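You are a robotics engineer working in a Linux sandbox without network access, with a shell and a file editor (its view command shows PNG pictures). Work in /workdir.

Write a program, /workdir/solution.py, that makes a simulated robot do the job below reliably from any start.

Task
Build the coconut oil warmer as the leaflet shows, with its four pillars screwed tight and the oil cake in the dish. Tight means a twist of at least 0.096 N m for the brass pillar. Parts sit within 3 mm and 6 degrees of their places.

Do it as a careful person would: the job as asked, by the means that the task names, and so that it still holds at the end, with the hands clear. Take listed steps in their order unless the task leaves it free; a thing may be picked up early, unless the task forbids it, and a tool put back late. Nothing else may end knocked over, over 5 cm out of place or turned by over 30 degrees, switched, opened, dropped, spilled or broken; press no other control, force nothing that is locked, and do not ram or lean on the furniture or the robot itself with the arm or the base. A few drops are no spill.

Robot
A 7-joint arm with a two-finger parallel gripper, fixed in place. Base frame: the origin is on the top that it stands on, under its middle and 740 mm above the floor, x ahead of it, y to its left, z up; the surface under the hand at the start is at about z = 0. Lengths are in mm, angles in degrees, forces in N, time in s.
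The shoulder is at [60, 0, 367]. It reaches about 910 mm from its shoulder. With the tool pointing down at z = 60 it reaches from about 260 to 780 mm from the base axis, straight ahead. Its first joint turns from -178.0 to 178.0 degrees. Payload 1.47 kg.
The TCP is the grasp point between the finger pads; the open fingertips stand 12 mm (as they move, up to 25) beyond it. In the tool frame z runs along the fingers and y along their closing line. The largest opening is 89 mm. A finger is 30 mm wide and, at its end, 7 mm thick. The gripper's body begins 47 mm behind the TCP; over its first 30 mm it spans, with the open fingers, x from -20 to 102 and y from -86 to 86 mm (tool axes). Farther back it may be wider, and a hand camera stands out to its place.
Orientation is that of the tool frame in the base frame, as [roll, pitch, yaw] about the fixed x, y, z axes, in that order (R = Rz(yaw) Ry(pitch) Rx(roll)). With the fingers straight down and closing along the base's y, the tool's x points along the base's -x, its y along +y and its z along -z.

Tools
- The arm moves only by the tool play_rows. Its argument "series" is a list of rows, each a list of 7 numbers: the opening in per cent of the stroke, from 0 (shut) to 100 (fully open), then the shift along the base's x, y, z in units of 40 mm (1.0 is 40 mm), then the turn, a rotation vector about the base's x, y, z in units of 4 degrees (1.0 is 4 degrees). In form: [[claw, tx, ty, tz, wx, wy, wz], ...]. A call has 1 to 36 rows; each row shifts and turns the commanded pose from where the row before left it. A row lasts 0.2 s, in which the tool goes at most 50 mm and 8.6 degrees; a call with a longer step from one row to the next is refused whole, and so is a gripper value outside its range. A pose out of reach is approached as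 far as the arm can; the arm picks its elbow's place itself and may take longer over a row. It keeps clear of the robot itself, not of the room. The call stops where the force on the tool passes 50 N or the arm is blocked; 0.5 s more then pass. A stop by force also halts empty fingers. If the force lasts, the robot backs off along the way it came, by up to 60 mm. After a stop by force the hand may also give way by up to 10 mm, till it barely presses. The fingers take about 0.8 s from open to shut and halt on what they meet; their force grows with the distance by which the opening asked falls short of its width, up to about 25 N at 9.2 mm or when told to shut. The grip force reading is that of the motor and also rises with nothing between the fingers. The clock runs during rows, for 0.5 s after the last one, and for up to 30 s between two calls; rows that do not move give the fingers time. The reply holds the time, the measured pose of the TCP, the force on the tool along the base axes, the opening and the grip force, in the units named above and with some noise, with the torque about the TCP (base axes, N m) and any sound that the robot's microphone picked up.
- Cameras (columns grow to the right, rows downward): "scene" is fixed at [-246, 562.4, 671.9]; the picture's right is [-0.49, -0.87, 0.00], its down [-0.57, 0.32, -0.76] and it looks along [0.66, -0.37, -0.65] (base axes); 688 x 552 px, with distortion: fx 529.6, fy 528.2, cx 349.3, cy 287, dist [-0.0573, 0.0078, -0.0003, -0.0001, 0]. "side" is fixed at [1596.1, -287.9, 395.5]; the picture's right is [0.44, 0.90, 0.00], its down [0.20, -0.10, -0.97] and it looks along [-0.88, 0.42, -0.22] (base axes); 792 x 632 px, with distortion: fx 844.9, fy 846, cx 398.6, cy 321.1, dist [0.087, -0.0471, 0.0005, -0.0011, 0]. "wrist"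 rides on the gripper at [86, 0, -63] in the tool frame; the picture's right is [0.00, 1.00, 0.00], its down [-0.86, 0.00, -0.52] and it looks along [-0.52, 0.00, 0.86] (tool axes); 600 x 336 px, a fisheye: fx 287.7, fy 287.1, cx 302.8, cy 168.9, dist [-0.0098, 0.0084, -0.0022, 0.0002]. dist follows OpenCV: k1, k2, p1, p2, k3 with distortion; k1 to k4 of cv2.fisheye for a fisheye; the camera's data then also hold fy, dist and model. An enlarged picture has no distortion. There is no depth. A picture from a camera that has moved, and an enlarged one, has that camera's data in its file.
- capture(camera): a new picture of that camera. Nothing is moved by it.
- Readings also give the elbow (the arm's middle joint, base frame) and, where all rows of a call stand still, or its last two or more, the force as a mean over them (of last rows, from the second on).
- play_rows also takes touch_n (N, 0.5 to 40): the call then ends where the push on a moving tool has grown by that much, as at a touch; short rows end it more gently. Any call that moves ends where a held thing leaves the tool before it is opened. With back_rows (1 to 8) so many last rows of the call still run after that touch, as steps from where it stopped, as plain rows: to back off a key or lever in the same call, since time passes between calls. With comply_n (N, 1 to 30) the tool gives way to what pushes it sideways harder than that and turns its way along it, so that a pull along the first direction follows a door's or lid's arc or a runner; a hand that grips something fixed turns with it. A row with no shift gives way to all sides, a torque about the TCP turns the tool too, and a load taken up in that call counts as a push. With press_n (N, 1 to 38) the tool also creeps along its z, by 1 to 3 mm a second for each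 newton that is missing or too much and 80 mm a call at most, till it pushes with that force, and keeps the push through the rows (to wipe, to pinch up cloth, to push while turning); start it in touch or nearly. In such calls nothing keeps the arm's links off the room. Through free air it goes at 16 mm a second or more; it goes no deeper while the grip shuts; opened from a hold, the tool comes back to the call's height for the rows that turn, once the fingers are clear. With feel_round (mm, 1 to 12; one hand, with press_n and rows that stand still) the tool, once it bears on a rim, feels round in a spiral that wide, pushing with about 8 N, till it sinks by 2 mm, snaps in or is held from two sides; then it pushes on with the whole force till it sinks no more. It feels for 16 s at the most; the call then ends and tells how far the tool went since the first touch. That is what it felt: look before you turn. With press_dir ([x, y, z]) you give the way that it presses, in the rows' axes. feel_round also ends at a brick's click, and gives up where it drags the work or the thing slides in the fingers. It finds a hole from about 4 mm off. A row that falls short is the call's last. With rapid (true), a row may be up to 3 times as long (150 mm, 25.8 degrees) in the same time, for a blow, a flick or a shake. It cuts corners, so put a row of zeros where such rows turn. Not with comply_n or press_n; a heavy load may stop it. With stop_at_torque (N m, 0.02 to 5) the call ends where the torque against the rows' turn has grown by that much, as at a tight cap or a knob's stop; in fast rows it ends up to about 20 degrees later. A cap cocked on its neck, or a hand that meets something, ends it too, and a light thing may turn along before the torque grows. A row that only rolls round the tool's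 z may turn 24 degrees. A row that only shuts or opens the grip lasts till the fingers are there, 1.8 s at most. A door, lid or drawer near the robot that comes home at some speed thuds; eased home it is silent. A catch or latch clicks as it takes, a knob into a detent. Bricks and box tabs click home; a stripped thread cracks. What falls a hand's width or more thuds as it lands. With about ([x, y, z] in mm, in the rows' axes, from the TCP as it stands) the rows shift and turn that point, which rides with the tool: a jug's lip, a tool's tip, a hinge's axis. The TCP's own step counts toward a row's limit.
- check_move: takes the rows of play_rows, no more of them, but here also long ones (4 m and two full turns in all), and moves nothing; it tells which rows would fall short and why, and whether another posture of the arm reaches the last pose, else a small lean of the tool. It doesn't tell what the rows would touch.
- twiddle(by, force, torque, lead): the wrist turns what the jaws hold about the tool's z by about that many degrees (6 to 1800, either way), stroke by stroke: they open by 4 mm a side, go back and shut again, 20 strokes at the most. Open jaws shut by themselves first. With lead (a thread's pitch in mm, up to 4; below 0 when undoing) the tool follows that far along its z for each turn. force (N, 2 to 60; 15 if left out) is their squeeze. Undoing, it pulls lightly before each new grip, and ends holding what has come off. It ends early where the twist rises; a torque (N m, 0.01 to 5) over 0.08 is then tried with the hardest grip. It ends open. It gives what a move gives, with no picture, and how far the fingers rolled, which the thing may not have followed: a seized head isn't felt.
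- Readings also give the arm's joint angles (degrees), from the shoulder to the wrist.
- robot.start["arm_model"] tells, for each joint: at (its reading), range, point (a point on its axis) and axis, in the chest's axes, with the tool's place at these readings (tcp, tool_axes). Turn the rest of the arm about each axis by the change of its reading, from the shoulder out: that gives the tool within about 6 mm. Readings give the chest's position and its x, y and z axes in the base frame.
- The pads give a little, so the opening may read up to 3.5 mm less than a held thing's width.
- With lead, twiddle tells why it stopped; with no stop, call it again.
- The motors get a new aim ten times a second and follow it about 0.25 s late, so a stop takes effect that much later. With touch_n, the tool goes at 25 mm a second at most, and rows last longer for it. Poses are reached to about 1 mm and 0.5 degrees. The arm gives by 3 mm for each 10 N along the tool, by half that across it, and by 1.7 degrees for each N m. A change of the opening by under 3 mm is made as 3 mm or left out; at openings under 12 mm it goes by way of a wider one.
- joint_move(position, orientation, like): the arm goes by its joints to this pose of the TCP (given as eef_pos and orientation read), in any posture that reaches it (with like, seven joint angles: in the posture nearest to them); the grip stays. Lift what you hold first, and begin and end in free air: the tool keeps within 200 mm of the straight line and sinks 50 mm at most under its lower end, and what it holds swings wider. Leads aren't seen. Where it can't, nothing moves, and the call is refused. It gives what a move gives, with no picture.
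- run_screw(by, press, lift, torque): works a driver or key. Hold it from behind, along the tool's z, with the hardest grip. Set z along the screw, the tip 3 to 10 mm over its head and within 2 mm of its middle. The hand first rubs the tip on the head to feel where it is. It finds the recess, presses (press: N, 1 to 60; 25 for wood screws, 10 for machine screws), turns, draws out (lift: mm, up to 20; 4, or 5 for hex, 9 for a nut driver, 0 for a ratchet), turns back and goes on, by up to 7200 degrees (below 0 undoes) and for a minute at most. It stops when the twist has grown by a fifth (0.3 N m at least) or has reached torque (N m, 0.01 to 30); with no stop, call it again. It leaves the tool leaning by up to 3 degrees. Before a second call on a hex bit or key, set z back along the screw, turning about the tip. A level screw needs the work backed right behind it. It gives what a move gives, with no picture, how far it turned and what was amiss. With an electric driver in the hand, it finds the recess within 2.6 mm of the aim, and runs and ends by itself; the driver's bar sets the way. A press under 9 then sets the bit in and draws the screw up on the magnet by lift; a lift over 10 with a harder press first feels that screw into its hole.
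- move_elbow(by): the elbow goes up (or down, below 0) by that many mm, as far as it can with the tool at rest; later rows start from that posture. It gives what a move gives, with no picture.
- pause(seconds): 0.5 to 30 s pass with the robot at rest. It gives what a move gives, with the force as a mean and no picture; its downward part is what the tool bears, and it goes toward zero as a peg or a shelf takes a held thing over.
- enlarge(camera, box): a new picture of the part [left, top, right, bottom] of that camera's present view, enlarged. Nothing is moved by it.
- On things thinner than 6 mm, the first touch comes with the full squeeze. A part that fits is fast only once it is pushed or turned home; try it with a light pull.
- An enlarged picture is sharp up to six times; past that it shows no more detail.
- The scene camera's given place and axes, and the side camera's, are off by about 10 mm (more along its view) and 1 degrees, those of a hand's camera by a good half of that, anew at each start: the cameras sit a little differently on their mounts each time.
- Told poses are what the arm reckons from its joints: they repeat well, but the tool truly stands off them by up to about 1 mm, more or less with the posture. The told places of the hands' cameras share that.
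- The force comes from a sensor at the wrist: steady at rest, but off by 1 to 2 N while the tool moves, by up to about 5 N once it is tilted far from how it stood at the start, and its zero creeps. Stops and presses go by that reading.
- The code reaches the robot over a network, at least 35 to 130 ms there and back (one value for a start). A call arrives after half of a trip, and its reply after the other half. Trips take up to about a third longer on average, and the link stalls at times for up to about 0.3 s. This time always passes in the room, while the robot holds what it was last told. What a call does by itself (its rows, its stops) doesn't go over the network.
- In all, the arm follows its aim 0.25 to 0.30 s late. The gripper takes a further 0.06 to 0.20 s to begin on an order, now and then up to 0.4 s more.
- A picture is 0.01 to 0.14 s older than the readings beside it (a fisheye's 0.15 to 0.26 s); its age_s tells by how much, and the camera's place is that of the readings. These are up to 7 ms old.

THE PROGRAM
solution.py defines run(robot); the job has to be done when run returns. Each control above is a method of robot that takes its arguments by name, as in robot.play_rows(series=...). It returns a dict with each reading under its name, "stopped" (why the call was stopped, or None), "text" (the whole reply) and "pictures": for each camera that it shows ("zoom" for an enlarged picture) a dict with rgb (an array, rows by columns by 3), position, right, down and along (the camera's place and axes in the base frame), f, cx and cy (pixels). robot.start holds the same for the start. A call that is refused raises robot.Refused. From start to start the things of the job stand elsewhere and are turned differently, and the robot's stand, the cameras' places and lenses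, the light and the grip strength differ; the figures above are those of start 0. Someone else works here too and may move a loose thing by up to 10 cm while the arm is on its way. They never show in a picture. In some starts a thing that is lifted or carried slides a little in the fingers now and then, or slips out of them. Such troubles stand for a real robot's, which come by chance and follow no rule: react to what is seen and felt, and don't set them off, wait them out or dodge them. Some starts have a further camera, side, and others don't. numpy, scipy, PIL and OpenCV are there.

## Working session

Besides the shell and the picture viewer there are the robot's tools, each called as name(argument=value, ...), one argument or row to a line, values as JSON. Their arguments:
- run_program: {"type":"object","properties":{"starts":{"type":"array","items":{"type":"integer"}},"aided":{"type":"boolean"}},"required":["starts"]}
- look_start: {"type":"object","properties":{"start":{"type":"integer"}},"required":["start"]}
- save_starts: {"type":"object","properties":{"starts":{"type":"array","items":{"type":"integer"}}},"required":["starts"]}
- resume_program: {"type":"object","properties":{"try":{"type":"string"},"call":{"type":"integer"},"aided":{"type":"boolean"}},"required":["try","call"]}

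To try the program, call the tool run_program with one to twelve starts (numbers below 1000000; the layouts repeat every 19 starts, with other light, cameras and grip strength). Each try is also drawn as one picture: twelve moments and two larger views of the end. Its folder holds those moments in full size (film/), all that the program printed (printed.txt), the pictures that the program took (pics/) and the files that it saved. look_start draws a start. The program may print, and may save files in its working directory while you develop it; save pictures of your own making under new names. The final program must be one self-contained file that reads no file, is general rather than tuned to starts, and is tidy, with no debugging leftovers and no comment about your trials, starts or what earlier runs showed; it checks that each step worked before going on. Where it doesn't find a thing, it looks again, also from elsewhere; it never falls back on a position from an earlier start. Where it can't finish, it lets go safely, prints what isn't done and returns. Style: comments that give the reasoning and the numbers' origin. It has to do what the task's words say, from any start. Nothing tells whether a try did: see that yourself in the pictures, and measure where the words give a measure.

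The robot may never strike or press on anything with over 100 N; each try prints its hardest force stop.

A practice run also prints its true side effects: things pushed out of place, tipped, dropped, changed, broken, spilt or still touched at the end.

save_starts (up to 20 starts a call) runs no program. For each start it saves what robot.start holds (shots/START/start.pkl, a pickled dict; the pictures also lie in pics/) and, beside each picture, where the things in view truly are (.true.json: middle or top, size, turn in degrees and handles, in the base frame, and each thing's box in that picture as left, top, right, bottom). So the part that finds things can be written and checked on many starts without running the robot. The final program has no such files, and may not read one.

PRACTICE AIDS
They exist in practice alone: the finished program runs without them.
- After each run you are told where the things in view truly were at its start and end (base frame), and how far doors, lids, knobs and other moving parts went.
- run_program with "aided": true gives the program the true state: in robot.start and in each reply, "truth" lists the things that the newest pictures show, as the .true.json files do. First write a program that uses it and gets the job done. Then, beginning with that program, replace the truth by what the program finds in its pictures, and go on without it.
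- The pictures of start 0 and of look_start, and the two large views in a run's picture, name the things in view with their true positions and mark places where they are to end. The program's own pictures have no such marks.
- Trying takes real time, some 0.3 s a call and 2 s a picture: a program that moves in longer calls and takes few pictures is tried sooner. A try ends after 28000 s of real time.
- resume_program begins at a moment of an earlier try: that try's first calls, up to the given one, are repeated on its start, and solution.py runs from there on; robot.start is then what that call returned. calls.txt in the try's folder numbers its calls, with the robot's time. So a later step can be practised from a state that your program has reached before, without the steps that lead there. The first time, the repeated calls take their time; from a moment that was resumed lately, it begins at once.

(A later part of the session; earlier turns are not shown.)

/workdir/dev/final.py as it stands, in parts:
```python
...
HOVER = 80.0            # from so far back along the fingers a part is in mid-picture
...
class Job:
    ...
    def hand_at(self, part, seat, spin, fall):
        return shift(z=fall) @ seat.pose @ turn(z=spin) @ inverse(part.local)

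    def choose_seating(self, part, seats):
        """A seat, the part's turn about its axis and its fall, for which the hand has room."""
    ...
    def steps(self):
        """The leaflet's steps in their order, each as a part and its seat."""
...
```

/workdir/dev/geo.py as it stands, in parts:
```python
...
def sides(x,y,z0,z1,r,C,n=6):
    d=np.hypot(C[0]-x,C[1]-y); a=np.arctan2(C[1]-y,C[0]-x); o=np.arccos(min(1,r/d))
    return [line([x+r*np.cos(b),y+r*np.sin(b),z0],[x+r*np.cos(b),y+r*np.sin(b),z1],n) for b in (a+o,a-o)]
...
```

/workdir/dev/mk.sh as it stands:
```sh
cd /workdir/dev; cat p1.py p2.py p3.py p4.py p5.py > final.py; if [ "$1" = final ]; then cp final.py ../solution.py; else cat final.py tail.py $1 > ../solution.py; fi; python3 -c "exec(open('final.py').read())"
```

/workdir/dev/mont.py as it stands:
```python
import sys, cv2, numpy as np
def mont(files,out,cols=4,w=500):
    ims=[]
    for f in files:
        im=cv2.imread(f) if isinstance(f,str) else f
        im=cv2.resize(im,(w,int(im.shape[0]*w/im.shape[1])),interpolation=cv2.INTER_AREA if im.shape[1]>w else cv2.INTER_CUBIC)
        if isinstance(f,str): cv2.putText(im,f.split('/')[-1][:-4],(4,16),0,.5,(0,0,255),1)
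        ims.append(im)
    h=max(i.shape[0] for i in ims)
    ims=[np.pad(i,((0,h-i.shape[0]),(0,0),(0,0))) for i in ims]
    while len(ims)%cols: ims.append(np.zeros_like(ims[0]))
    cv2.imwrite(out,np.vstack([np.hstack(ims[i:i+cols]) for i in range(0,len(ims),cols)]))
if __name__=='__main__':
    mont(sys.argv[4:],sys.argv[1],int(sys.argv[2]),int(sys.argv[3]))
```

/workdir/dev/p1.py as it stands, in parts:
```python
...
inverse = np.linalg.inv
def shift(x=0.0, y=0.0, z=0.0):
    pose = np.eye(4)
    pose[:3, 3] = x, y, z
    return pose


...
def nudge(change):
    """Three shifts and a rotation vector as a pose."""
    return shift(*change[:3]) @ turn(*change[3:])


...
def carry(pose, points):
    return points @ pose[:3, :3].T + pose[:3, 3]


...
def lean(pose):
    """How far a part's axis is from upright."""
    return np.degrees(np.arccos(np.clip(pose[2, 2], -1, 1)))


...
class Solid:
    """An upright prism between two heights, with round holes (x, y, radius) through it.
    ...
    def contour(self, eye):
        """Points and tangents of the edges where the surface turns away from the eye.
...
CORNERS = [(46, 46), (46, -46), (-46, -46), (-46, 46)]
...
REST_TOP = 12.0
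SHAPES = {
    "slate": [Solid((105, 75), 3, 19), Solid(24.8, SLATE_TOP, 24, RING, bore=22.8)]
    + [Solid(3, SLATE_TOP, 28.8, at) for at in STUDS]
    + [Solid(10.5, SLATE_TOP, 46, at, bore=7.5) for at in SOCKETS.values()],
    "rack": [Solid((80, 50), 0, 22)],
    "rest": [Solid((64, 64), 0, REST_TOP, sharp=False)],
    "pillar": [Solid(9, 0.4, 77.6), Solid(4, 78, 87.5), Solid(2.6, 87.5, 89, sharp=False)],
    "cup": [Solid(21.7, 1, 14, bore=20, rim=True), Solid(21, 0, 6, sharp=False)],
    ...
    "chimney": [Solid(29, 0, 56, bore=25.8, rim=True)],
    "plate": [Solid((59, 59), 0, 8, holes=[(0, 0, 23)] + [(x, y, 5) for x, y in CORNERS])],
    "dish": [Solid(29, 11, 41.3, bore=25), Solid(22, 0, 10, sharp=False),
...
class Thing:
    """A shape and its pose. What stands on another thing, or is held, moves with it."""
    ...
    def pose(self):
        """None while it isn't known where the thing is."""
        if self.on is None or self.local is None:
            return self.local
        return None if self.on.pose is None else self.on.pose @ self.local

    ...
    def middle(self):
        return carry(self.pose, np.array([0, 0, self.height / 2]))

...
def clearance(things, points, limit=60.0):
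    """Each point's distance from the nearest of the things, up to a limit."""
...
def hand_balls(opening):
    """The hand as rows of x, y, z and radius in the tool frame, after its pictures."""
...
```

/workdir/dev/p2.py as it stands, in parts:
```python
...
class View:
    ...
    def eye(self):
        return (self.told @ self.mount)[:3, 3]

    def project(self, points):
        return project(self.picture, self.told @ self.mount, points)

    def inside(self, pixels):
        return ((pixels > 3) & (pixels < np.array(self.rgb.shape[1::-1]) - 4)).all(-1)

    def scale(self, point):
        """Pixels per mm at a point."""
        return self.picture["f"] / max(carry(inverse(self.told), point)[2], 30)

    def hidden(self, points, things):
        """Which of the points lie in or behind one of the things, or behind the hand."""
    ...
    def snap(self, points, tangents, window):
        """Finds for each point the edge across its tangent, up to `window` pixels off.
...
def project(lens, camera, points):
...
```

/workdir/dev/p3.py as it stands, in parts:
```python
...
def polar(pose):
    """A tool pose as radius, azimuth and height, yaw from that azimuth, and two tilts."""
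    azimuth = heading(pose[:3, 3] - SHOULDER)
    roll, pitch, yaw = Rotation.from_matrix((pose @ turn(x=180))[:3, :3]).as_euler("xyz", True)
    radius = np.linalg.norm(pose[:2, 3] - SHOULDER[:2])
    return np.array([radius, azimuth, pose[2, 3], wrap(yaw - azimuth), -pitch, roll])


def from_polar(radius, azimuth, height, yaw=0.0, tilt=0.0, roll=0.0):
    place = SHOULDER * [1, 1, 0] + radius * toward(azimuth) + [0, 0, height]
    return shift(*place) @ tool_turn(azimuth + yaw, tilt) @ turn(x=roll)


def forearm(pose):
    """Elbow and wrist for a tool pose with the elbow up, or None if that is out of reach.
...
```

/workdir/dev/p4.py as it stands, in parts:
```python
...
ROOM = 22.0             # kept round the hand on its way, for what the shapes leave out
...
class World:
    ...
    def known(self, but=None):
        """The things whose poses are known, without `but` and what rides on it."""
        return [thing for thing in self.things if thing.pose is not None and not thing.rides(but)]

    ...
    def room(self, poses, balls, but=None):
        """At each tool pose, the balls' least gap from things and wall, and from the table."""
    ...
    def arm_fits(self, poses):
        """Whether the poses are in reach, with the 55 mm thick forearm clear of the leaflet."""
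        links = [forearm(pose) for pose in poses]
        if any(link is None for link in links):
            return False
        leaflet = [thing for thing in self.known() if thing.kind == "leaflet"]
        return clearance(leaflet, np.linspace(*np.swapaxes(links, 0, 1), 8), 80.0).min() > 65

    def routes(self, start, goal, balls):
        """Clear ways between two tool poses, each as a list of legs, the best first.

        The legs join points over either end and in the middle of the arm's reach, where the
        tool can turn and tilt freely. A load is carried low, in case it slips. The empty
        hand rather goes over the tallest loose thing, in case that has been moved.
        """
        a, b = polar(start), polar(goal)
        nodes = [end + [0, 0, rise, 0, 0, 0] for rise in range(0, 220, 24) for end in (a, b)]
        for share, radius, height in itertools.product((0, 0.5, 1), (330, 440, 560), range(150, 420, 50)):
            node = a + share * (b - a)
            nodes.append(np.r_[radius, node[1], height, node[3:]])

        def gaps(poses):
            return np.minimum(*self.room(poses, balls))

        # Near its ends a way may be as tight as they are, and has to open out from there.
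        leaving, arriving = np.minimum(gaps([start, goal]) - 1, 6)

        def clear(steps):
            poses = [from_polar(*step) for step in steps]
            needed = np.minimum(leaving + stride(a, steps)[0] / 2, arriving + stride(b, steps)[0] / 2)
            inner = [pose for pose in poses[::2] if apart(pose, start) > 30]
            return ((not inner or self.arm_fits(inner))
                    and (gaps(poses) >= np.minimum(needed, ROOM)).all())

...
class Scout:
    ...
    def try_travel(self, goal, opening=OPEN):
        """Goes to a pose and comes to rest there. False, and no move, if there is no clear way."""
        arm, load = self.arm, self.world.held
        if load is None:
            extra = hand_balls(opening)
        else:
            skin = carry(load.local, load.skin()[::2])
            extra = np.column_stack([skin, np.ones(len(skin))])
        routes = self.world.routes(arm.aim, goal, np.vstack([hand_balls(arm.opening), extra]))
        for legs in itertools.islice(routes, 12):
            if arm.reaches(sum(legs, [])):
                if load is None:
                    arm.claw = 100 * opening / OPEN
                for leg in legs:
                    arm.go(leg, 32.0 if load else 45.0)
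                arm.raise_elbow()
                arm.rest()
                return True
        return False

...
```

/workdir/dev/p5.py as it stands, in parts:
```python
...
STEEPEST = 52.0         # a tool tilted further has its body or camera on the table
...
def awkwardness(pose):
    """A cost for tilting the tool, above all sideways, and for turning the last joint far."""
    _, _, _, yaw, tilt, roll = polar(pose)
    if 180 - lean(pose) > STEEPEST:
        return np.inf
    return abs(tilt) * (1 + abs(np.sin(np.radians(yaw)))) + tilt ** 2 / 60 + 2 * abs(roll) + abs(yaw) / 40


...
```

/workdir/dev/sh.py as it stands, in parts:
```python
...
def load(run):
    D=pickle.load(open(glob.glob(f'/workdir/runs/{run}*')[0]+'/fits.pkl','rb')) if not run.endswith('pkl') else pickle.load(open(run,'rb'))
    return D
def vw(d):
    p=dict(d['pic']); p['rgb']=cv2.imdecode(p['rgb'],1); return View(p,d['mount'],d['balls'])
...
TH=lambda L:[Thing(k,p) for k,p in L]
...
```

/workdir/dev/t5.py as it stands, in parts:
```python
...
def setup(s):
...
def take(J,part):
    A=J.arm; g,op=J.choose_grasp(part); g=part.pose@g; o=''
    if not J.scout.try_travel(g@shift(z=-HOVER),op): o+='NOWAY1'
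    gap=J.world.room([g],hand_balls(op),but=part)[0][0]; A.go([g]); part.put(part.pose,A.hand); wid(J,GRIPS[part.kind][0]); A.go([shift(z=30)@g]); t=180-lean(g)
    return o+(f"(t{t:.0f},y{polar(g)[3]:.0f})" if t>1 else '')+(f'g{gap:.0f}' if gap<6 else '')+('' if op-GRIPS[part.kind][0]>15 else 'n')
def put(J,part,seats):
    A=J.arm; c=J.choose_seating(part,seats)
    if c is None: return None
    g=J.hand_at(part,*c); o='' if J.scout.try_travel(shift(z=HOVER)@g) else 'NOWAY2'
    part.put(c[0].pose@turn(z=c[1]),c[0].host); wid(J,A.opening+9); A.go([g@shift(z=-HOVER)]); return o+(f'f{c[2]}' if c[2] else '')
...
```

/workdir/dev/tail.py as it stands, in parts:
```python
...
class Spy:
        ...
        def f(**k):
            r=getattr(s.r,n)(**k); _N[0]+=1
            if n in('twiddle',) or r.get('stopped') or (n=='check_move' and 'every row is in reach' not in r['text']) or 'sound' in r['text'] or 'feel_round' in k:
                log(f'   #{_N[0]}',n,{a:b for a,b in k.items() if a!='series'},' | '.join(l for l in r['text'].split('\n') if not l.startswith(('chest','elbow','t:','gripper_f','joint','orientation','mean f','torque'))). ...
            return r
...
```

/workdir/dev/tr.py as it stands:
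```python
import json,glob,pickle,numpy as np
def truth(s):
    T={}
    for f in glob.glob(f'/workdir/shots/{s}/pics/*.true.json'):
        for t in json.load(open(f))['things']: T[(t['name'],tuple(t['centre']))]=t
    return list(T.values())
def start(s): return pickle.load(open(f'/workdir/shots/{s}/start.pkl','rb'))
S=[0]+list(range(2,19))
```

```bash
cd /workdir/dev; python3 -c "
from tr import *
for t in truth(0):
    print(t['name'],{k:v for k,v in t.items() if k not in('name','box')})
" | cut -c1-220; grep -h "plate" /workdir/runs/015_start3/log.txt | head -20
```

```text
slate base {'centre': [425.0, 219.0, 23.0], 'size': [210.0, 150.0, 46.0], 'yaw': -92.0, 'tilt': 0, 'foot_top_z': [0.0, 46.0]}
candle cup {'centre': [275.0, 182.0, 7.0], 'size': [43.0, 43.0, 14.0], 'yaw': 93.0, 'tilt': 0, 'foot_top_z': [0.0, 14.0]}
tealight {'centre': [553.0, 68.0, 9.0], 'size': [37.0, 36.0, 18.0], 'yaw': 138.0, 'tilt': 0, 'foot_top_z': [0.0, 18.0]}
glass chimney {'centre': [842.0, 289.0, 28.0], 'size': [58.0, 57.0, 56.0], 'yaw': 140.0, 'tilt': 0, 'foot_top_z': [0.0, 56.0]}
top plate {'centre': [632.0, 302.0, 16.0], 'size': [118.0, 118.0, 8.0], 'yaw': 3.0, 'tilt': 0, 'foot_top_z': [12.0, 20.0]}
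teal dish {'centre': [268.0, -6.0, 21.0], 'size': [58.0, 58.0, 42.0], 'yaw': 129.0, 'tilt': 0, 'foot_top_z': [0.0, 42.0]}
coconut oil cake {'centre': [43.0, 372.0, 9.0], 'size': [40.0, 40.0, 18.0], 'yaw': -141.0, 'tilt': 0, 'foot_top_z': [0.0, 18.0]}
teal lid {'centre': [707.0, 434.0, 15.0], 'size': [58.0, 58.0, 29.0], 'yaw': -36.0, 'tilt': 0, 'foot_top_z': [0.0, 29.0]}
round brush {'centre': [180.0, 341.0, 69.0], 'size': [16.0, 16.0, 128.0], 'yaw': 19.0, 'tilt': 0, 'foot_top_z': [5.0, 133.0]}
oil dipper {'centre': [233.0, 359.0, 63.0], 'size': [20.0, 20.0, 115.0], 'yaw': 19.0, 'tilt': 0, 'foot_top_z': [5.0, 120.0]}
brass pillar {'centre': [144.0, 270.0, 50.0], 'size': [18.0, 18.0, 89.0], 'yaw': 19.0, 'tilt': 0, 'foot_top_z': [5.0, 94.0]}
brass pillar {'centre': [197.0, 288.0, 50.0], 'size': [18.0, 18.0, 89.0], 'yaw': 19.0, 'tilt': 0, 'foot_top_z': [5.0, 94.0]}
brass pillar {'centre': [251.0, 306.0, 50.0], 'size': [18.0, 18.0, 89.0], 'yaw': 19.0, 'tilt': 0, 'foot_top_z': [5.0, 94.0]}
brass pillar {'centre': [127.0, 323.0, 50.0], 'size': [18.0, 18.0, 89.0], 'yaw': 19.0, 'tilt': 0, 'foot_top_z': [5.0, 94.0]}
plate rest {'centre': [632.0, 302.0, 6.0], 'size': [76.0, 128.0, 12.0], 'yaw': 3.0, 'tilt': 0, 'foot_top_z': [0.0, 12.0]}
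leaflet {'centre': [336.0, 528.0, 133.0], 'size': [420.0, 193.0, 265.0], 'yaw': 2.0, 'tilt': 0, 'foot_top_z': [0.0, 265.0]}
  49.6    #33 fit plate 0.63 d [-1.85  0.79  0.  ] rot [0.   0.   2.16] at [208.1 135.8  12. ]
  64.5    #50 fit plate 0.63 d [-1.82  0.78  0.  ] rot [0.   0.   2.16] at [208.2 135.8  12. ]
  73.4    #59 fit plate 0.69 d [-0.93 -3.69  0.  ] rot [0.   0.   1.91] at [209.1 136.3  12. ]
  73.4 #59 survey -> None {'slate': (421, 105, -173), 'plate': (209, 136, 8), 'rack': (585, 292, -161), 'cup': (441, 367, 0), 'chimney': (294, 322, 0), 'dish': (688, 120, 0), 'lid': (191, -5, 0), 'tealight': (219, 248, 0), 'cake': (830, 178, 0), 'leaflet': (510, -65, 168), 'stand': (0, 0, 0), 'brush': (594, 266, -161), 'dipper': (541, 247, -161)} (61s)
 814.0 #326 choose_grasp plate -> (90, 0, 57.6)  (0s)
 820.5    #330 fit plate 0.72 d [-0.4  -0.61  0.  ] rot [0.   0.   0.21] at [208.7 135.7  12. ]
 832.2    #339 fit plate HELD 0.86 d [-0.07 -0.38  0.55] rot [-0.08 -0.04 -0.58] at [208.5 135.3  11.3]
 834.4 #340 pick plate -> None [234.  37.  63.  61.  -0.   0.] w41.1 g25.4 e11 (21s)
 834.4 #341 choose_seating plate -> (90, 0.0)  (0s)
```

```bash
cd /workdir/dev; sh mk.sh; python3 sh.py 015_start3 3 600 59 330 339
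```

```text
(no output)
```

View /workdir/v/a.png

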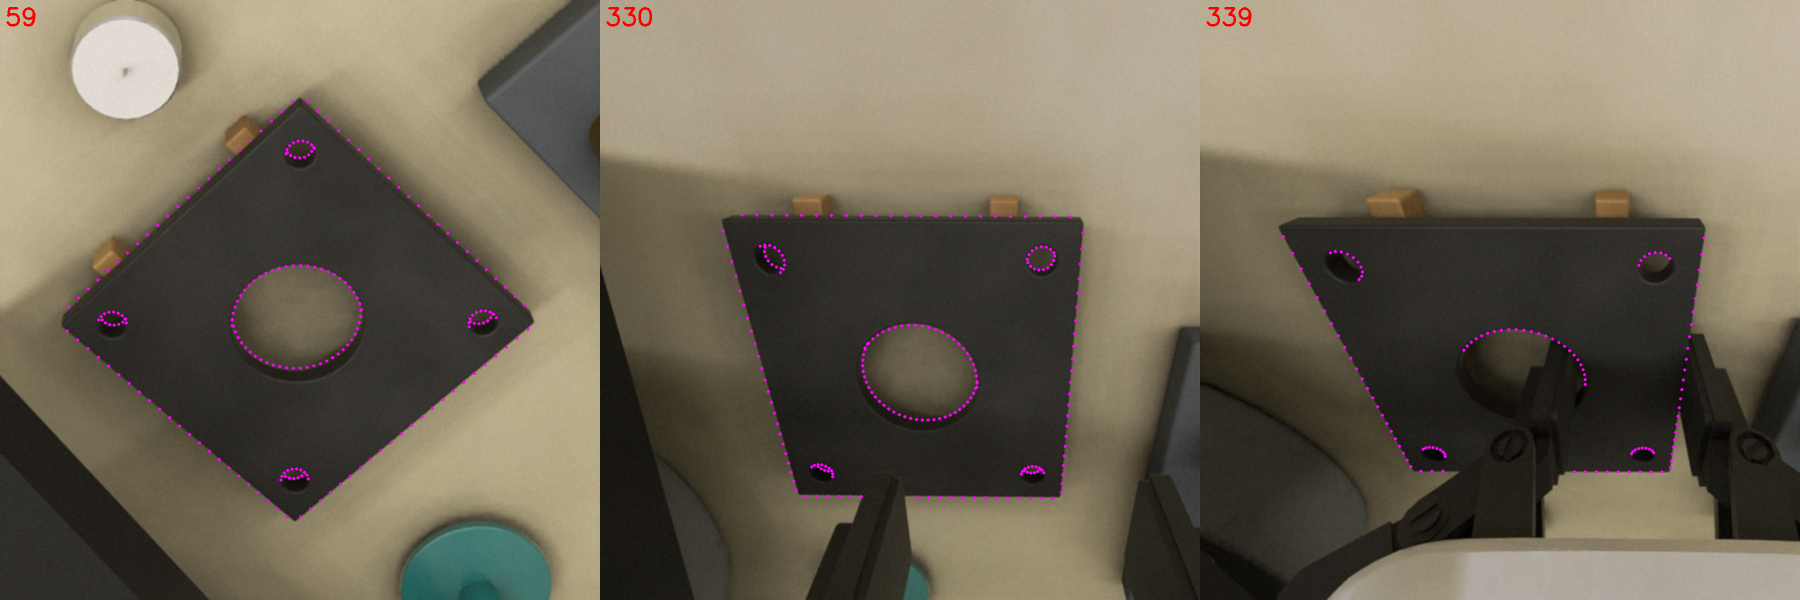

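```bash
cd /workdir/dev; cat > g5.py <<'EOF'
from sh import *
D={d['id']:d for d in load('015_start3')}
d=D[339]; v=vw(d); f=d['fits'][-1]; P=Thing('plate',f['p1'])
pts=np.vstack([carry(P.pose,p) for p,t in P.solids[0].contour(carry(inverse(P.pose),v.eye))])
loc=carry(inverse(P.pose),pts); print(carry(inverse(P.pose),v.eye))
low=(loc[:,2]<1)&(np.abs(loc[:,:2]).max(1)>58); print(low.sum(), v.hidden(pts[low],[]).sum(), v.hidden(pts[low],[P]).sum(), v.hidden(pts[low],TH(f['others'])).sum(),v.inside(v.project(pts[low])).sum())
for k,p in f['others']: print(k,v.hidden(pts[low],[Thing(k,p)]).sum(),end=' ')
rays=(v.eye-pts[low]); L=np.linalg.norm(rays,axis=1); rays/=L[:,None]
off=v.balls[:,None,:3]-pts[low]; al=(off*rays).sum(2); near=(off**2).sum(2)-al**2<(v.balls[:,3:]+1)**2
i=np.flatnonzero((near&(al>0)&(al<L-35)).any(1)); print(carry(inverse(d['hand']),v.balls[i,:3]),v.balls[i,3])
EOF
python3 g5.py
```

```text
[34.93 90.6  95.54]
23 0 0 23 23
slate 0 rack 0 cup 0 chimney 0 dish 0 lid 0 tealight 0 cake 0 leaflet 0 rest 23 stand 0 brush 0 dipper 0 pillar 0 pillar 0 pillar 0 pillar 0 [] []
```

```bash
cd /workdir/dev; python3 - <<'EOF'
import re
s=open('p1.py').read()
s=s.replace('''    "rest": [Solid((64, 64), 0, REST_TOP, sharp=False)],
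''','''    # The plate lies on two strips, which may run along either of its sides.
    "rest": [Solid(size, 0, REST_TOP - 0.5, at, sharp=False) for side in (32, -32)
             for size, at in (((6, 64), (side, 0)), ((64, 6), (0, side)))],
''')
open('p1.py','w').write(s)
EOF
sh mk.sh
cat > g6.py <<'EOF'
# refine a kind's sizes from stored close-ups: g6.py kind runs...
from sh import *
def gather(kind,runs,held=False,smin=.55):
    out=[]
    for r in runs:
        for d in load(r):
            if np.allclose(d['mount'],np.eye(4)): continue
            fs=[f for f in d['fits'] if f['kind']==kind and f['s']>smin and (held is None or f['held']==held)]
            if fs: out.append((r,d,max(fs,key=lambda f:f['s'])))
    return out
def refine(kind,make,x0,data,dof=(0,1,5),windows=(5,3,2),show=True):
    x=np.array(x0,float); n=len(x); V=[vw(d) for r,d,f in data]; P=[f['p1'] for r,d,f in data]
    def contour(x,v,pose):
        S=make(*x); return np.vstack([p for s in S if s.sharp for p,t in s.contour(carry(inverse(pose),v.eye))]),np.vstack([t for s in S if s.sharp for p,t in s.contour(carry(inverse(pose),v.eye))])
    for w in windows:
        A=[];b=[];sup=[]
        for k,(v,(r,d,f)) in enumerate(zip(V,data)):
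            SHAPES[kind]=make(*x); T=Thing(kind,P[k]); p,t=contour(x,v,P[k]); pw=carry(P[k],p); tw=t@P[k][:3,:3].T
            keep=v.inside(v.project(pw)); keep[keep]=~v.hidden(pw[keep],[T]+TH([o for o in f['others'] if o[0]!='hand'])); idx=np.flatnonzero(keep)
            sc=v.scale(T.middle()); fo,px,nr=v.snap(pw[idx],tw[idx],max(w,w*sc/3)); 
            e=lambda q:((v.project(q[idx[fo]])-px)*nr).sum(1)/sc
            e0=e(pw); J=np.zeros((len(e0),n+len(dof)*len(V)))
            for i in range(n):
                for h in (1e-3,-1e-3):
                    y=x.copy(); y[i]+=h; q=contour(y,v,P[k])[0]
                    if len(q)==len(p): J[:,i]=(e(carry(P[k],q))-e0)/h; break
            for j,a in enumerate(dof):
                c=np.zeros(6); c[a]=1e-3; J[:,n+len(dof)*k+j]=(e(carry(P[k]@nudge(c),p))-e0)/1e-3
            wt=1/np.sqrt(1+(e0/.3)**2); A.append(J*wt[:,None]); b.append(-e0*wt); sup.append((np.abs(e0)*sc<max(1.3,.45*sc)).sum()/len(idx))
        A=np.vstack(A+[.3*np.eye(A[0].shape[1])]); b=np.r_[np.concatenate(b),np.zeros(A.shape[1])]; s=np.linalg.lstsq(A,b,rcond=None)[0]; x+=s[:n]
        for k in range(len(V)):
            c=np.zeros(6); c[list(dof)]=s[n+len(dof)*k:n+len(dof)*(k+1)]; P[k]=P[k]@nudge(c)
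        if show: print(x,'sd',(np.sqrt(np.diag(inverse(A.T@A)))[:n]*.3),'sup',np.round(sup,2))
    return x,P
if __name__=='__main__':
    R=['015_start%d'%i for i in (0,3,5,6,12,18)]
    data=gather('plate',R); print([(r[9:],d['id']) for r,d,f in data])
    mk=lambda a,lo,hi,r,rc,c:[Solid((a,a),lo,hi,holes=[(0,0,r)]+[(x*c/46,y*c/46,rc) for x,y in CORNERS])]
    refine('plate',mk,[59,.5,7.5,23,5,46],data,windows=(5,4,3,2,2))
EOF
python3 g6.py
```

```text
[('0', 42), ('3', 33), ('3', 50), ('3', 59), ('3', 330), ('5', 44), ('6', 33), ('12', 33), ('18', 33)]
[58.99  0.6   7.3  23.18  4.9  46.04] sd [0.03 0.16 0.16 0.03 0.02 0.02] sup [0.84 0.77 0.73 0.77 0.89 0.83 0.91 0.92 0.86]
[58.99  0.65  7.27 23.21  4.86 46.06] sd [0.03 0.15 0.14 0.02 0.02 0.02] sup [0.89 0.85 0.85 0.88 0.91 0.84 0.92 0.94 0.9 ]
[58.99  0.67  7.27 23.21  4.84 46.07] sd [0.03 0.15 0.14 0.02 0.02 0.02] sup [0.93 0.85 0.85 0.88 0.9  0.83 0.93 0.93 0.88]
[58.99  0.71  7.27 23.2   4.82 46.07] sd [0.03 0.15 0.14 0.02 0.02 0.02] sup [0.95 0.85 0.85 0.89 0.9  0.83 0.93 0.93 0.9 ]
[58.99  0.71  7.27 23.2   4.81 46.07] sd [0.03 0.15 0.14 0.02 0.02 0.02] sup [0.95 0.85 0.85 0.88 0.91 0.84 0.93 0.94 0.91]
```

```bash
cd /workdir/dev; python3 - <<'EOF'
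s=open('p1.py').read()
s=s.replace('''[Solid((59, 59), 0, 8, holes=[(0, 0, 23)] + [(x, y, 5) for x, y in CORNERS])]''','''[Solid((59, 59), 0.7, 7.3, holes=[(0, 0, 23.2)] + [(*at, 4.8) for at in CORNERS])]''')
open('p1.py','w').write(s)
s=open('p5.py').read()
s=s.replace('''    _, _, _, yaw, tilt, roll = polar(pose)
    if 180 - lean(pose) > STEEPEST:
        return np.inf
''','''    if 180 - lean(pose) > STEEPEST:
        return np.inf
    _, _, _, yaw, tilt, roll = polar(pose)
''')
open('p5.py','w').write(s)
EOF
sh mk.sh; (python3 t5.py 0 2 3 4 5 6 7 8 9 > /tmp/a.txt 2>&1 & python3 t5.py 10 11 12 13 14 15 16 17 18 > /tmp/b.txt 2>&1; wait); cat /tmp/a.txt /tmp/b.txt
```

```text
0: pil pil pil pil cup teaf2 chi(t40,y-0) pla dis(t5,y1) cakf16 lid(t20,y0) dip bru 89 9s
2: pil(t5,y-1) pil pil pil cup teaf2 chi pla(t15,y-6) dis(t30,y2) cakf17 lid dip bru 86 8s
3: pil pil pil pil cup teaf2 chi pla dis cak(t25,y-3)f18 lid(t25,y1) dip bru 89 9s
4: pil(t10,y11) pil(t5,y23) pil pil cup teaf2 chi(t10,y0) pla dis cakf16 lid dip bru 89 8s
5: pil pil pil pil cup tea(t30,y1)f4 chi pla(t25,y5) dis(t20,y2) cakf16 lid dip bru 88 8s
6: pil pil pil pil cup tea(t15,y4)f4 chi(t35,y-0) pla dis(t25,y-2) cak(t15,y-0)f18 lid(t20,y-2) dip bru 88 7s
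7: pil(t10,y2) pil pil pil(t5,y7)NOWAY2 cup teaf2 chi(t10,y-1) pla dis(t25,y-6) cakf17 lid dip bru 85 8s
8: pil(t10,y-3) pil pil pil(t10,y1) cup tea(t10,y4)f4 chi pla dis cakf16 lid dip bru 91 8s
9: pil pil pil pil cup teaf2 chi pla(t5,y22)NOWAY2 dis cakf16 lid dip bru 87 8s
10: pil(t15,y0) pil pil pil(t10,y4) cup teaf2 chi pla dis cakf16 lid dip bru 90 8s
11: pil(t15,y3) pil pil pil(t10,y-3) cup teaf2 chi pla dis cakf16 lid dip bru 89 9s
12: pil(t20,y-2) pil(t5,y37) pil pil(t15,y2) cup teaf2 chi pla dis(t30,y4) cakf17 lid dip bru(t5,y1) 87 8s
13: pil(t5,y-2) pil pil pil cup teaf2 chi plaNOWAY2 dis cak(t15,y1)f18 lid dip bru 89 9s
14: pil(t5,y-1) pil pil pil cup teaf2 chi pla dis cakf16 lid dip bru 85 7s
15: pil(t15,y-2) pil(t5,y37) pil pil(t15,y2) cup teaf2 chi pla dis(t10,y1) cakf16 lid dip bru 87 6s
16: pil(t5,y-3) pil pil pil(t5,y2) cup teaf2 chi pla dis(t5,y4) cakf17 lid(t25,y0) dip bru 87 7s
17: pil pil pil pil cup teaf2 chi pla(t10,y52) dis cak(t20,y-2)f18 lid dip bru 86 7s
18: pil(t10,y1) pil pil pil(t10,y-5) cup teaf2 chi pla dis(t40,y5) cakf16 lid dip bru 89 8s
```

```bash
cd /workdir/dev; cat > t7.py <<'EOF'
from t5 import *
for s,n in ((7,3),(9,7),(13,7)):
    J=setup(s)
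    for i,(part,seat) in enumerate(J.steps()):
        take(J,part)
        if i==n:
            A=J.arm; W=J.world; c=J.choose_seating(part,[seat]); g=shift(z=HOVER)@J.hand_at(part,*c)
            skin=carry(part.local,part.skin()[::2]); balls=np.vstack([hand_balls(A.opening),np.column_stack([skin,np.ones(len(skin))])])
            print(s,part.kind,polar(A.aim),polar(g),W.room([A.aim,g],balls))
            for up in range(0,220,24):
                ps=[shift(z=up)@A.aim,shift(z=up)@g]; print(up,W.room(ps,balls)[0],[W.arm_fits([p]) for p in ps],[forearm(p) is not None for p in ps])
            break
        put(J,part,[seat]); part.put(seat.pose if part.kind!='pillar' else shift(z=-4)@seat.pose,seat.host)
EOF
python3 t7.py
```

```text
7 pillar [214.  53. 116.   7.  -5.  -0.] [461.  34. 185.   4.  -5.  -0.] (array([12., 35.]), array([ 34., 103.]))
0 [12. 35.] [np.True_, np.True_] [True, True]
24 [31. 35.] [np.True_, np.True_] [True, True]
48 [34. 35.] [False, np.True_] [False, True]
72 [35. 35.] [False, np.True_] [False, True]
96 [35. 35.] [False, np.True_] [False, True]
120 [35. 35.] [False, np.True_] [False, True]
144 [35. 35.] [False, np.True_] [False, True]
168 [35. 35.] [False, np.True_] [False, True]
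192 [35. 35.] [False, np.True_] [False, True]
216 [35. 35.] [False, np.True_] [False, True]
9 plate [225.  35.  63.  22.  -5.  -0.] [432.  33. 199. -39.  -5.  -0.] (array([10., 35.]), array([ 38., 174.]))
0 [10. 35.] [np.True_, np.True_] [True, True]
24 [-4. 35.] [np.True_, np.True_] [True, True]
48 [-4. 35.] [np.True_, np.True_] [True, True]
72 [14. 35.] [np.True_, np.True_] [True, True]
96 [35. 35.] [np.True_, np.True_] [True, True]
120 [35. 35.] [False, np.True_] [False, True]
144 [35. 35.] [False, np.True_] [False, True]
168 [35. 35.] [False, np.True_] [False, True]
192 [35. 35.] [False, np.True_] [False, True]
216 [35. 35.] [False, np.True_] [False, True]
13 plate [252.  49.  63.  31.  -0.  -0.] [433.  42. 199. -36.  -0.  -0.] (array([10., 35.]), array([ 39., 175.]))
0 [10. 35.] [np.True_, np.True_] [True, True]
24 [-13.  35.] [np.True_, np.True_] [True, True]
48 [-10.  35.] [np.True_, np.True_] [True, True]
72 [14. 35.] [np.True_, np.True_] [True, True]
96 [35. 35.] [np.True_, np.True_] [True, True]
120 [35. 35.] [np.True_, np.True_] [True, True]
144 [35. 35.] [False, np.True_] [False, True]
168 [35. 35.] [False, np.True_] [False, True]
192 [35. 35.] [False, np.True_] [False, True]
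216 [35. 35.] [False, np.True_] [False, True]
```

```bash
cd /workdir/dev; python3 - <<'EOF'
s=open('p4.py').read()
s=s.replace('''        nodes = [end + [0, 0, rise, 0, 0, 0] for rise in range(0, 220, 24) for end in (a, b)]
''','''        # Near the stand, which overhangs the table, the way up may have to lead outward.
        nodes = [end + [out, 0, rise, 0, 0, 0] for out in (0, 40) for rise in range(0, 220, 24)
                 for end in (a, b) if not out or end[0] < 330]
''')
open('p4.py','w').write(s)
EOF
sh mk.sh; python3 t5.py 7 9 13 2 17
```

```text
7: pil(t10,y2) pil pil pil(t5,y7)NOWAY2 cup teaf2 chi(t10,y-1) pla dis(t25,y-6) cakf17 lid dip bru 86 7s
9: pil pil pil pil cup teaf2 chi pla(t5,y22) dis cakf16 lid dip bru 90 7s
13: pil(t5,y-2) pil pil pil cup teaf2 chi plaNOWAY2 dis cak(t15,y1)f18 lid dip bru 89 9s
2: pil(t5,y-1) pil pil pil cup teaf2 chi pla(t15,y-6) dis(t30,y2) cakf17 lid dip bru 86 7s
17: pil pil pil pil cup teaf2 chi pla(t10,y52) dis cak(t20,y-2)f18 lid dip bru 86 6s
```

```bash
cd /workdir/dev; cat > t7.py <<'EOF'
from t5 import *
for s,n in ((7,3),(13,7)):
    J=setup(s)
    for i,(part,seat) in enumerate(J.steps()):
        take(J,part)
        if i==n:
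            A=J.arm; W=J.world; c=J.choose_seating(part,[seat]); g=shift(z=HOVER)@J.hand_at(part,*c)
            skin=carry(part.local,part.skin()[::2]); balls=np.vstack([hand_balls(A.opening),np.column_stack([skin,np.ones(len(skin))])])
            print(s,part.kind,polar(A.aim),polar(g),W.room([A.aim,g],balls))
            for up in range(0,120,12):
                ps=[from_polar(*polar(A.aim)+[o,0,up,0,0,0]) for o in range(0,130,15)]; print(up,W.room(ps,balls)[0],np.array([W.arm_fits([p]) for p in ps])*1)
            for t in W.known(but=A.hand):
                c=(clearance([t],carry(A.aim,balls[:,:3]))-balls[:,3]).min()
                if c<35: print(t.kind,c,t.pose[:3,3])
            break
        put(J,part,[seat]); part.put(seat.pose if part.kind!='pillar' else shift(z=-4)@seat.pose,seat.host)
EOF
python3 t7.py
```

```text
7 pillar [214.  53. 116.   7.  -5.  -0.] [461.  34. 185.   4.  -5.  -0.] (array([12., 35.]), array([ 34., 103.]))
0 [ 12.  12.  -1. -12. -10.  -1.  -3.  -7.  -8.] [1 1 1 1 1 1 1 1 1]
12 [ 24.  15.   0. -12.  -9.  -3.  -2.  -5.  -4.] [1 1 1 1 1 1 1 1 1]
24 [ 31.  16.   1. -10.  -9.  -3.   2.  -1.  -1.] [1 1 1 1 1 1 1 1 1]
36 [32. 17.  3. -7. -5. -3. 10.  7.  7.] [1 1 1 1 1 1 1 1 1]
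48 [34. 19.  7. -2. -4.  7. 12.  7.  7.] [0 1 1 1 1 1 1 1 1]
60 [35. 24. 10. -2. -4.  7. 12.  7.  7.] [0 1 1 1 1 1 1 1 1]
72 [35. 24. 10. -2. -4.  7. 12.  7.  7.] [0 0 1 1 1 1 1 1 1]
84 [35. 24. 10. -2. -4.  7. 12.  7.  8.] [0 0 1 1 1 1 1 1 1]
96 [35. 24. 10. -2. -3.  7. 18. 15. 16.] [0 0 0 1 1 1 1 1 1]
108 [35. 26. 14.  9.  9. 12. 23. 25. 25.] [0 0 0 1 1 1 1 1 1]
slate 15.0 [404. 337.   0.]
plate 15.0 [519. 496.  12.]
rack 12.399999999999991 [250. 186.   0.]
cup 15.0 [567. 124.   0.]
chimney 15.0 [723. 358.   0.]
dish 15.0 [178.  56.   0.]
lid 15.0 [646. 212.   0.]
tealight 15.0 [448. 122.   0.]
cake 15.0 [291. -71.   0.]
leaflet 15.0 [334. 543.   0.]
rest 15.0 [519. 496.   0.]
stand 15.0 [0. 0. 0.]
pillar 15.0 [364. 308.  20.]
pillar 15.0 [413. 386.  20.]
pillar 15.0 [491. 337.  20.]
brush 15.0 [232. 207.   5.]
dipper 15.0 [275. 243.   5.]
13 plate [252.  49.  63.  31.  -0.  -0.] [433.  42. 199. -36.  -0.  -0.] (array([10., 35.]), array([ 39., 175.]))
0 [ 10.  10.  12.  20.  26.  21.   8.  -7. -17.] [1 1 1 1 1 1 1 1 1]
12 [ -2.  -2.   7.  17.  27.  23.   8.  -7. -11.] [1 1 1 1 1 1 1 1 1]
24 [-13.  -3.   7.  17.  27.  25.  11.  -2. -10.] [1 1 1 1 1 1 1 1 1]
36 [-13.  -3.   7.  17.  27.  26.  12.  -2. -10.] [1 1 1 1 1 1 1 1 1]
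48 [-10.  -3.   7.  17.  27.  26.  13.   0.  -5.] [1 1 1 1 1 1 1 1 1]
60 [ 2.  2.  7. 17. 27. 27. 16.  4. -1.] [1 1 1 1 1 1 1 1 1]
72 [14. 14. 16. 22. 30. 31. 21. 10.  4.] [1 1 1 1 1 1 1 1 1]
84 [26. 26. 27. 31. 35. 35. 26. 18. 15.] [1 1 1 1 1 1 1 1 1]
96 [35. 35. 35. 35. 35. 35. 35. 28. 26.] [1 1 1 1 1 1 1 1 1]
108 [35. 35. 35. 35. 35. 35. 35. 35. 35.] [1 1 1 1 1 1 1 1 1]
slate 15.0 [376. 354.   0.]
rack 15.0 [654. 319.   0.]
cup 15.0 [379. 326.  20.]
chimney 15.0 [379. 326.  20.]
dish 15.0 [573. 199.   0.]
lid 15.0 [ -4. 330.   0.]
tealight 15.0 [379. 326.  26.]
cake 15.0 [784. 235.   0.]
leaflet 15.0 [393.  54.   0.]
rest 15.0 [189. 196.   0.]
stand 9.700000000000003 [0. 0. 0.]
pillar 15.0 [328. 367.  20.]
pillar 15.0 [420. 377.  20.]
pillar 15.0 [429. 285.  20.]
pillar 15.0 [338. 276.  20.]
brush 15.0 [652. 291.   5.]
dipper 15.0 [596. 295.   5.]
```

```bash
cd /workdir/dev; python3 - <<'EOF'
s=open('p4.py').read()
s=s.replace('''        # Near the stand, which overhangs the table, the way up may have to lead outward.
        nodes = [end + [out, 0, rise, 0, 0, 0] for out in (0, 40) for rise in range(0, 220, 24)
                 for end in (a, b) if not out or end[0] < 330]
''','''        nodes = [end + [0, 0, rise, 0, 0, 0] for rise in range(0, 220, 24) for end in (a, b)]
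''')
s=s.replace('''    def routes(self, start, goal, balls):
''','''    def routes(self, start, goal, balls, cramped):
''')
s=s.replace('''        hand rather goes over the tallest loose thing, in case that has been moved.
''','''        hand rather goes over the tallest loose thing, in case that has been moved.
        A `cramped` way, as from under the stand's platform, may wind and makes do with less room.
''')
s=s.replace('''            nodes.append(np.r_[radius, node[1], height, node[3:]])
''','''            nodes.append(np.r_[radius, node[1], height, node[3:]])
        if cramped:
            scatter = np.random.default_rng(0).uniform([-50, -16, 0, 0, -12, 0], [90, 16, 140, 0, 12, 0], (70, 6))
            nodes += [*a + scatter, *b + scatter]
''')
s=s.replace("np.minimum(needed, ROOM)","np.minimum(needed, ROOM / (1 + cramped))")
s=s.replace('''        routes = self.world.routes(arm.aim, goal, np.vstack([hand_balls(arm.opening), extra]))
        for legs in itertools.islice(routes, 12):
''','''        balls = np.vstack([hand_balls(arm.opening), extra])
        routes = [self.world.routes(arm.aim, goal, balls, cramped) for cramped in (False, True)]
        for legs in itertools.chain(*(itertools.islice(ways, 10) for ways in routes)):
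''')
open('p4.py','w').write(s)
EOF
sh mk.sh; python3 t5.py 7 9 13
```

```text
7: pil(t10,y2) pil pil pil(t5,y7) cup teaf2 chi(t10,y-1) pla dis(t25,y-6) cakf17 lid dip bru 87 7s
9: pil pil pil pil cup teaf2 chi pla(t5,y22) dis cakf16 lid dip bru 90 8s
13: pil(t5,y-2) pil pil pil cup teaf2 chi plaNOWAY2 dis cak(t15,y1)f18 lid dip bru 89 11s
```

```bash
cd /workdir/dev; sed -i 's|np.minimum(needed, ROOM / (1 + cramped))|np.minimum(needed, ROOM / 3 if cramped else ROOM)|' p4.py; sh mk.sh; python3 t5.py 13
```

```text
13: pil(t5,y-2) pil pil pil cup teaf2 chi pla dis cak(t15,y1)f18 lid dip bru 92 9s
```

run_program(
  starts=[3,6,5,18],
)

```text
start 3: the program ran to its end; ended at 1095 s after 573 calls; force stops 0; side effects: warmer cake is still touched; picture: runs/016_start3/film.png
truly, at the start (base frame, mm): slate base middle [422.0, 105.0, 23.0], turned -173.0 degrees; candle cup middle [443.0, 367.0, 7.0], turned 109.0 degrees; tealight middle [221.0, 248.0, 9.0], turned -178.0 degrees; glass chimney middle [296.0, 322.0, 28.0], turned 160.0 degrees; top plate middle [210.0, 136.0, 16.0], turned -172.0 degrees; teal dish middle [688.0, 119.0, 21.0], turned 81.0 degrees; coconut oil cake middle [831.0, 177.0, 9.0], turned -130.0 degrees; teal lid middle [192.0, -4.0, 15.0], turned -151.0 degrees; round brush middle [595.0, 265.0, 69.0], turned -161.0 degrees; oil dipper middle [542.0, 247.0, 63.0], turned -161.0 degrees; brass pillar middle [630.0, 337.0, 50.0], turned -161.0 degrees; brass pillar middle [577.0, 318.0, 50.0], turned -161.0 degrees; brass pillar middle [524.0, 300.0, 50.0], turned -161.0 degrees; brass pillar middle [648.0, 284.0, 50.0], turned -161.0 degrees; plate rest middle [210.0, 136.0, 6.0], turned -172.0 degrees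; leaflet middle [492.0, -167.0, 133.0], turned 168.0 degrees
truly, at the end (base frame, mm): slate base middle [421.0, 104.0, 23.0], turned -173.0 degrees; candle cup middle [449.0, 108.0, 27.0], turned 86.0 degrees; tealight middle [449.0, 107.0, 35.0], turned 141.0 degrees; glass chimney middle [450.0, 107.0, 48.0], turned 126.0 degrees; top plate middle [449.0, 107.0, 102.0], turned 97.0 degrees; teal dish middle [449.0, 107.0, 117.0], turned 88.0 degrees; coconut oil cake middle [308.0, -4.0, 9.0], turned 37.0 degrees; teal lid middle [192.0, -4.0, 15.0], turned -151.0 degrees; round brush middle [595.0, 265.0, 69.0], turned -161.0 degrees; oil dipper middle [542.0, 247.0, 63.0], turned -161.0 degrees; brass pillar middle [409.0, 57.0, 65.0], turned 177.0 degrees; brass pillar middle [398.0, 148.0, 65.0], turned 162.0 degrees; brass pillar middle [490.0, 159.0, 65.0], turned 133.0 degrees; brass pillar middle [500.0, 67.0, 65.0], turned -176.0 degrees; plate rest middle [209.0, 136.0, 6.0], turned -172.0 degrees; leaflet middle [492.0, -167.0, 133.0], turned 168.0 degrees
946 pick cake the cake has slipped out
958 advance cake the cake has slipped out
983 pick cake the fingers closed to 38.4 mm on the cak
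1011 pick cake the fingers closed to 38.4 mm on the cak
1039 pick cake the fingers closed to 38.4 mm on the cak
1064 pick cake the fingers closed to 38.4 mm on the cak
1094 pick cake the fingers closed to 38.4 mm on the cak
Stopped, because the fingers closed to 38.4 mm on the cake. Not in place: cake, lid, dipper, brush
sim 1094.5 real 1454

start 6: the program ran to its end; ended at 1074 s after 540 calls; force stops 0; side effects: none; picture: runs/016_start6/film.png
truly, at the start (base frame, mm): slate base middle [517.0, -164.0, 23.0], turned 128.0 degrees; candle cup middle [503.0, 162.0, 7.0], turned 117.0 degrees; tealight middle [798.0, -178.0, 9.0], turned -150.0 degrees; glass chimney middle [883.0, -72.0, 28.0], turned -165.0 degrees; top plate middle [678.0, 59.0, 16.0], turned -18.0 degrees; teal dish middle [183.0, 29.0, 21.0], turned -9.0 degrees; coconut oil cake middle [45.0, -176.0, 9.0], turned -145.0 degrees; teal lid middle [828.0, 94.0, 15.0], turned 15.0 degrees; round brush middle [371.0, 125.0, 69.0], turned -28.0 degrees; oil dipper middle [420.0, 98.0, 63.0], turned -28.0 degrees; brass pillar middle [295.0, 102.0, 50.0], turned -28.0 degrees; brass pillar middle [344.0, 75.0, 50.0], turned -28.0 degrees; brass pillar middle [394.0, 49.0, 50.0], turned -28.0 degrees; brass pillar middle [321.0, 151.0, 50.0], turned -28.0 degrees; leaflet middle [401.0, 311.0, 133.0], turned 2.0 degrees; parts block middle [358.0, 100.0, 11.0], turned -28.0 degrees
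truly, at the end (base frame, mm): slate base middle [516.0, -164.0, 23.0], turned 128.0 degrees; candle cup middle [534.0, -186.0, 27.0], turned 55.0 degrees; tealight middle [533.0, -185.0, 35.0], turned 179.0 degrees; glass chimney middle [535.0, -186.0, 48.0], turned -177.0 degrees; top plate middle [533.0, -186.0, 102.0], turned -52.0 degrees; teal dish middle [532.0, -186.0, 117.0], turned -42.0 degrees; coconut oil cake middle [537.0, -187.0, 119.0], turned 149.0 degrees; teal lid middle [828.0, 94.0, 15.0], turned 15.0 degrees; round brush middle [371.0, 125.0, 69.0], turned -28.0 degrees; oil dipper middle [420.0, 98.0, 63.0], turned -28.0 degrees; brass pillar middle [469.0, -179.0, 65.0], turned -89.0 degrees; brass pillar middle [541.0, -122.0, 65.0], turned -72.0 degrees; brass pillar middle [598.0, -194.0, 65.0], turned -86.0 degrees; brass pillar middle [526.0, -251.0, 65.0], turned -72.0 degrees
962 pick cake the fingers closed to 38.3 mm on the cak
1025 choose_grasp cake the hand has no way to the cake
1037 choose_grasp cake the hand has no way to the cake
1046 choose_grasp cake the hand has no way to the cake
1055 choose_grasp cake the hand has no way to the cake
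1065 choose_grasp cake the hand has no way to the cake
1074 choose_grasp cake the hand has no way to the cake
Stopped, because the hand has no way to the cake. Not in place: cake, lid, dipper, brush
sim 1074.0 real 1467

start 5: the program ran to its end; ended at 944 s after 462 calls; force stops 0; side effects: none; picture: runs/016_start5/film.png
truly, at the start (base frame, mm): slate base middle [515.0, 311.0, 23.0], turned -92.0 degrees; candle cup middle [543.0, 102.0, 7.0], turned 104.0 degrees; tealight middle [870.0, 24.0, 9.0], turned -137.0 degrees; glass chimney middle [661.0, 303.0, 28.0], turned -162.0 degrees; top plate middle [807.0, 292.0, 16.0], turned 24.0 degrees; teal dish middle [204.0, -13.0, 21.0], turned -13.0 degrees; coconut oil cake middle [303.0, 359.0, 9.0], turned -167.0 degrees; teal lid middle [697.0, 51.0, 15.0], turned -69.0 degrees; round brush middle [292.0, 233.0, 69.0], turned -4.0 degrees; oil dipper middle [348.0, 229.0, 63.0], turned -4.0 degrees; brass pillar middle [232.0, 181.0, 50.0], turned -4.0 degrees; brass pillar middle [288.0, 177.0, 50.0], turned -4.0 degrees; brass pillar middle [344.0, 173.0, 50.0], turned -4.0 degrees; brass pillar middle [236.0, 237.0, 50.0], turned -4.0 degrees; parts block middle [290.0, 205.0, 11.0], turned -4.0 degrees; leaflet middle [446.0, 594.0, 133.0], turned 1.0 degrees
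truly, at the end (base frame, mm): slate base middle [515.0, 311.0, 23.0], turned -92.0 degrees; candle cup middle [517.0, 339.0, 27.0], turned 102.0 degrees; tealight middle [517.0, 339.0, 35.0], turned -98.0 degrees; glass chimney middle [517.0, 340.0, 48.0], turned 175.0 degrees; top plate middle [515.0, 340.0, 102.0], turned -3.0 degrees; teal dish middle [515.0, 341.0, 117.0], turned 35.0 degrees; coconut oil cake middle [510.0, 341.0, 119.0], turned 167.0 degrees; teal lid middle [697.0, 51.0, 15.0], turned -69.0 degrees; round brush middle [292.0, 233.0, 69.0], turned -4.0 degrees; oil dipper middle [348.0, 229.0, 63.0], turned -4.0 degrees; brass pillar middle [560.0, 291.0, 65.0], turned -42.0 degrees; brass pillar middle [468.0, 295.0, 65.0], turned -14.0 degrees; brass pillar middle [472.0, 387.0, 65.0], turned -21.0 degrees; brass pillar middle [564.0, 383.0, 65.0], turned 3.0 degrees; leaflet middle [446.0, 594.0, 133.0], turned 1.0 degrees
924 advance cake the cake has slipped out
932 choose_grasp cake the hand has no way to the cake
937 choose_grasp cake the hand has no way to the cake
939 choose_grasp cake the hand has no way to the cake
940 choose_grasp cake the hand has no way to the cake
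942 choose_grasp cake the hand has no way to the cake
944 choose_grasp cake the hand has no way to the cake
Stopped, because the hand has no way to the cake. Not in place: cake, lid, dipper, brush
sim 943.9 real 1298

start 18: the program ran to its end; ended at 1081 s after 583 calls; force stops 0; side effects: warmer cake is still touched; picture: runs/016_start18/film.png
truly, at the start (base frame, mm): slate base middle [465.0, 282.0, 23.0], turned 179.0 degrees; candle cup middle [457.0, 151.0, 7.0], turned 157.0 degrees; tealight middle [276.0, 372.0, 9.0], turned 139.0 degrees; glass chimney middle [442.0, 486.0, 28.0], turned -155.0 degrees; top plate middle [215.0, 239.0, 16.0], turned 179.0 degrees; teal dish middle [722.0, 501.0, 21.0], turned -78.0 degrees; coconut oil cake middle [679.0, 5.0, 9.0], turned -31.0 degrees; teal lid middle [330.0, 478.0, 15.0], turned 140.0 degrees; round brush middle [699.0, 258.0, 69.0], turned -163.0 degrees; oil dipper middle [646.0, 241.0, 63.0], turned -163.0 degrees; brass pillar middle [736.0, 327.0, 50.0], turned -163.0 degrees; brass pillar middle [683.0, 311.0, 50.0], turned -163.0 degrees; brass pillar middle [629.0, 295.0, 50.0], turned -163.0 degrees; brass pillar middle [753.0, 274.0, 50.0], turned -163.0 degrees; leaflet middle [405.0, -25.0, 133.0], turned 178.0 degrees
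truly, at the end (base frame, mm): slate base middle [465.0, 282.0, 23.0], turned 179.0 degrees; candle cup middle [494.0, 281.0, 27.0], turned 136.0 degrees; tealight middle [493.0, 281.0, 35.0], turned 96.0 degrees; glass chimney middle [493.0, 281.0, 48.0], turned 164.0 degrees; top plate middle [493.0, 281.0, 102.0], turned 89.0 degrees; teal dish middle [493.0, 282.0, 117.0], turned -88.0 degrees; coconut oil cake middle [679.0, 5.0, 9.0], turned -27.0 degrees; teal lid middle [330.0, 478.0, 15.0], turned 140.0 degrees; round brush middle [699.0, 258.0, 69.0], turned -163.0 degrees; oil dipper middle [646.0, 241.0, 63.0], turned -163.0 degrees; brass pillar middle [446.0, 236.0, 65.0], turned -157.0 degrees; brass pillar middle [448.0, 328.0, 65.0], turned 174.0 degrees; brass pillar middle [540.0, 326.0, 65.0], turned 152.0 degrees; brass pillar middle [538.0, 234.0, 65.0], turned -149.0 degrees; leaflet middle [405.0, -25.0, 133.0], turned 178.0 degrees; parts block middle [691.0, 284.0, 11.0], turned -163.0 degrees
922 pick cake the fingers closed to 38.4 mm on the cak
949 pick cake the fingers closed to 38.4 mm on the cak
975 pick cake the fingers closed to 38.7 mm on the cak
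1002 pick cake the fingers closed to 38.7 mm on the cak
1029 pick cake the fingers closed to 38.7 mm on the cak
1054 pick cake the fingers closed to 38.7 mm on the cak
1081 pick cake the fingers closed to 38.7 mm on the cak
Stopped, because the fingers closed to 38.7 mm on the cake. Not in place: cake, lid, dipper, brush
sim 1080.7 real 1451
```

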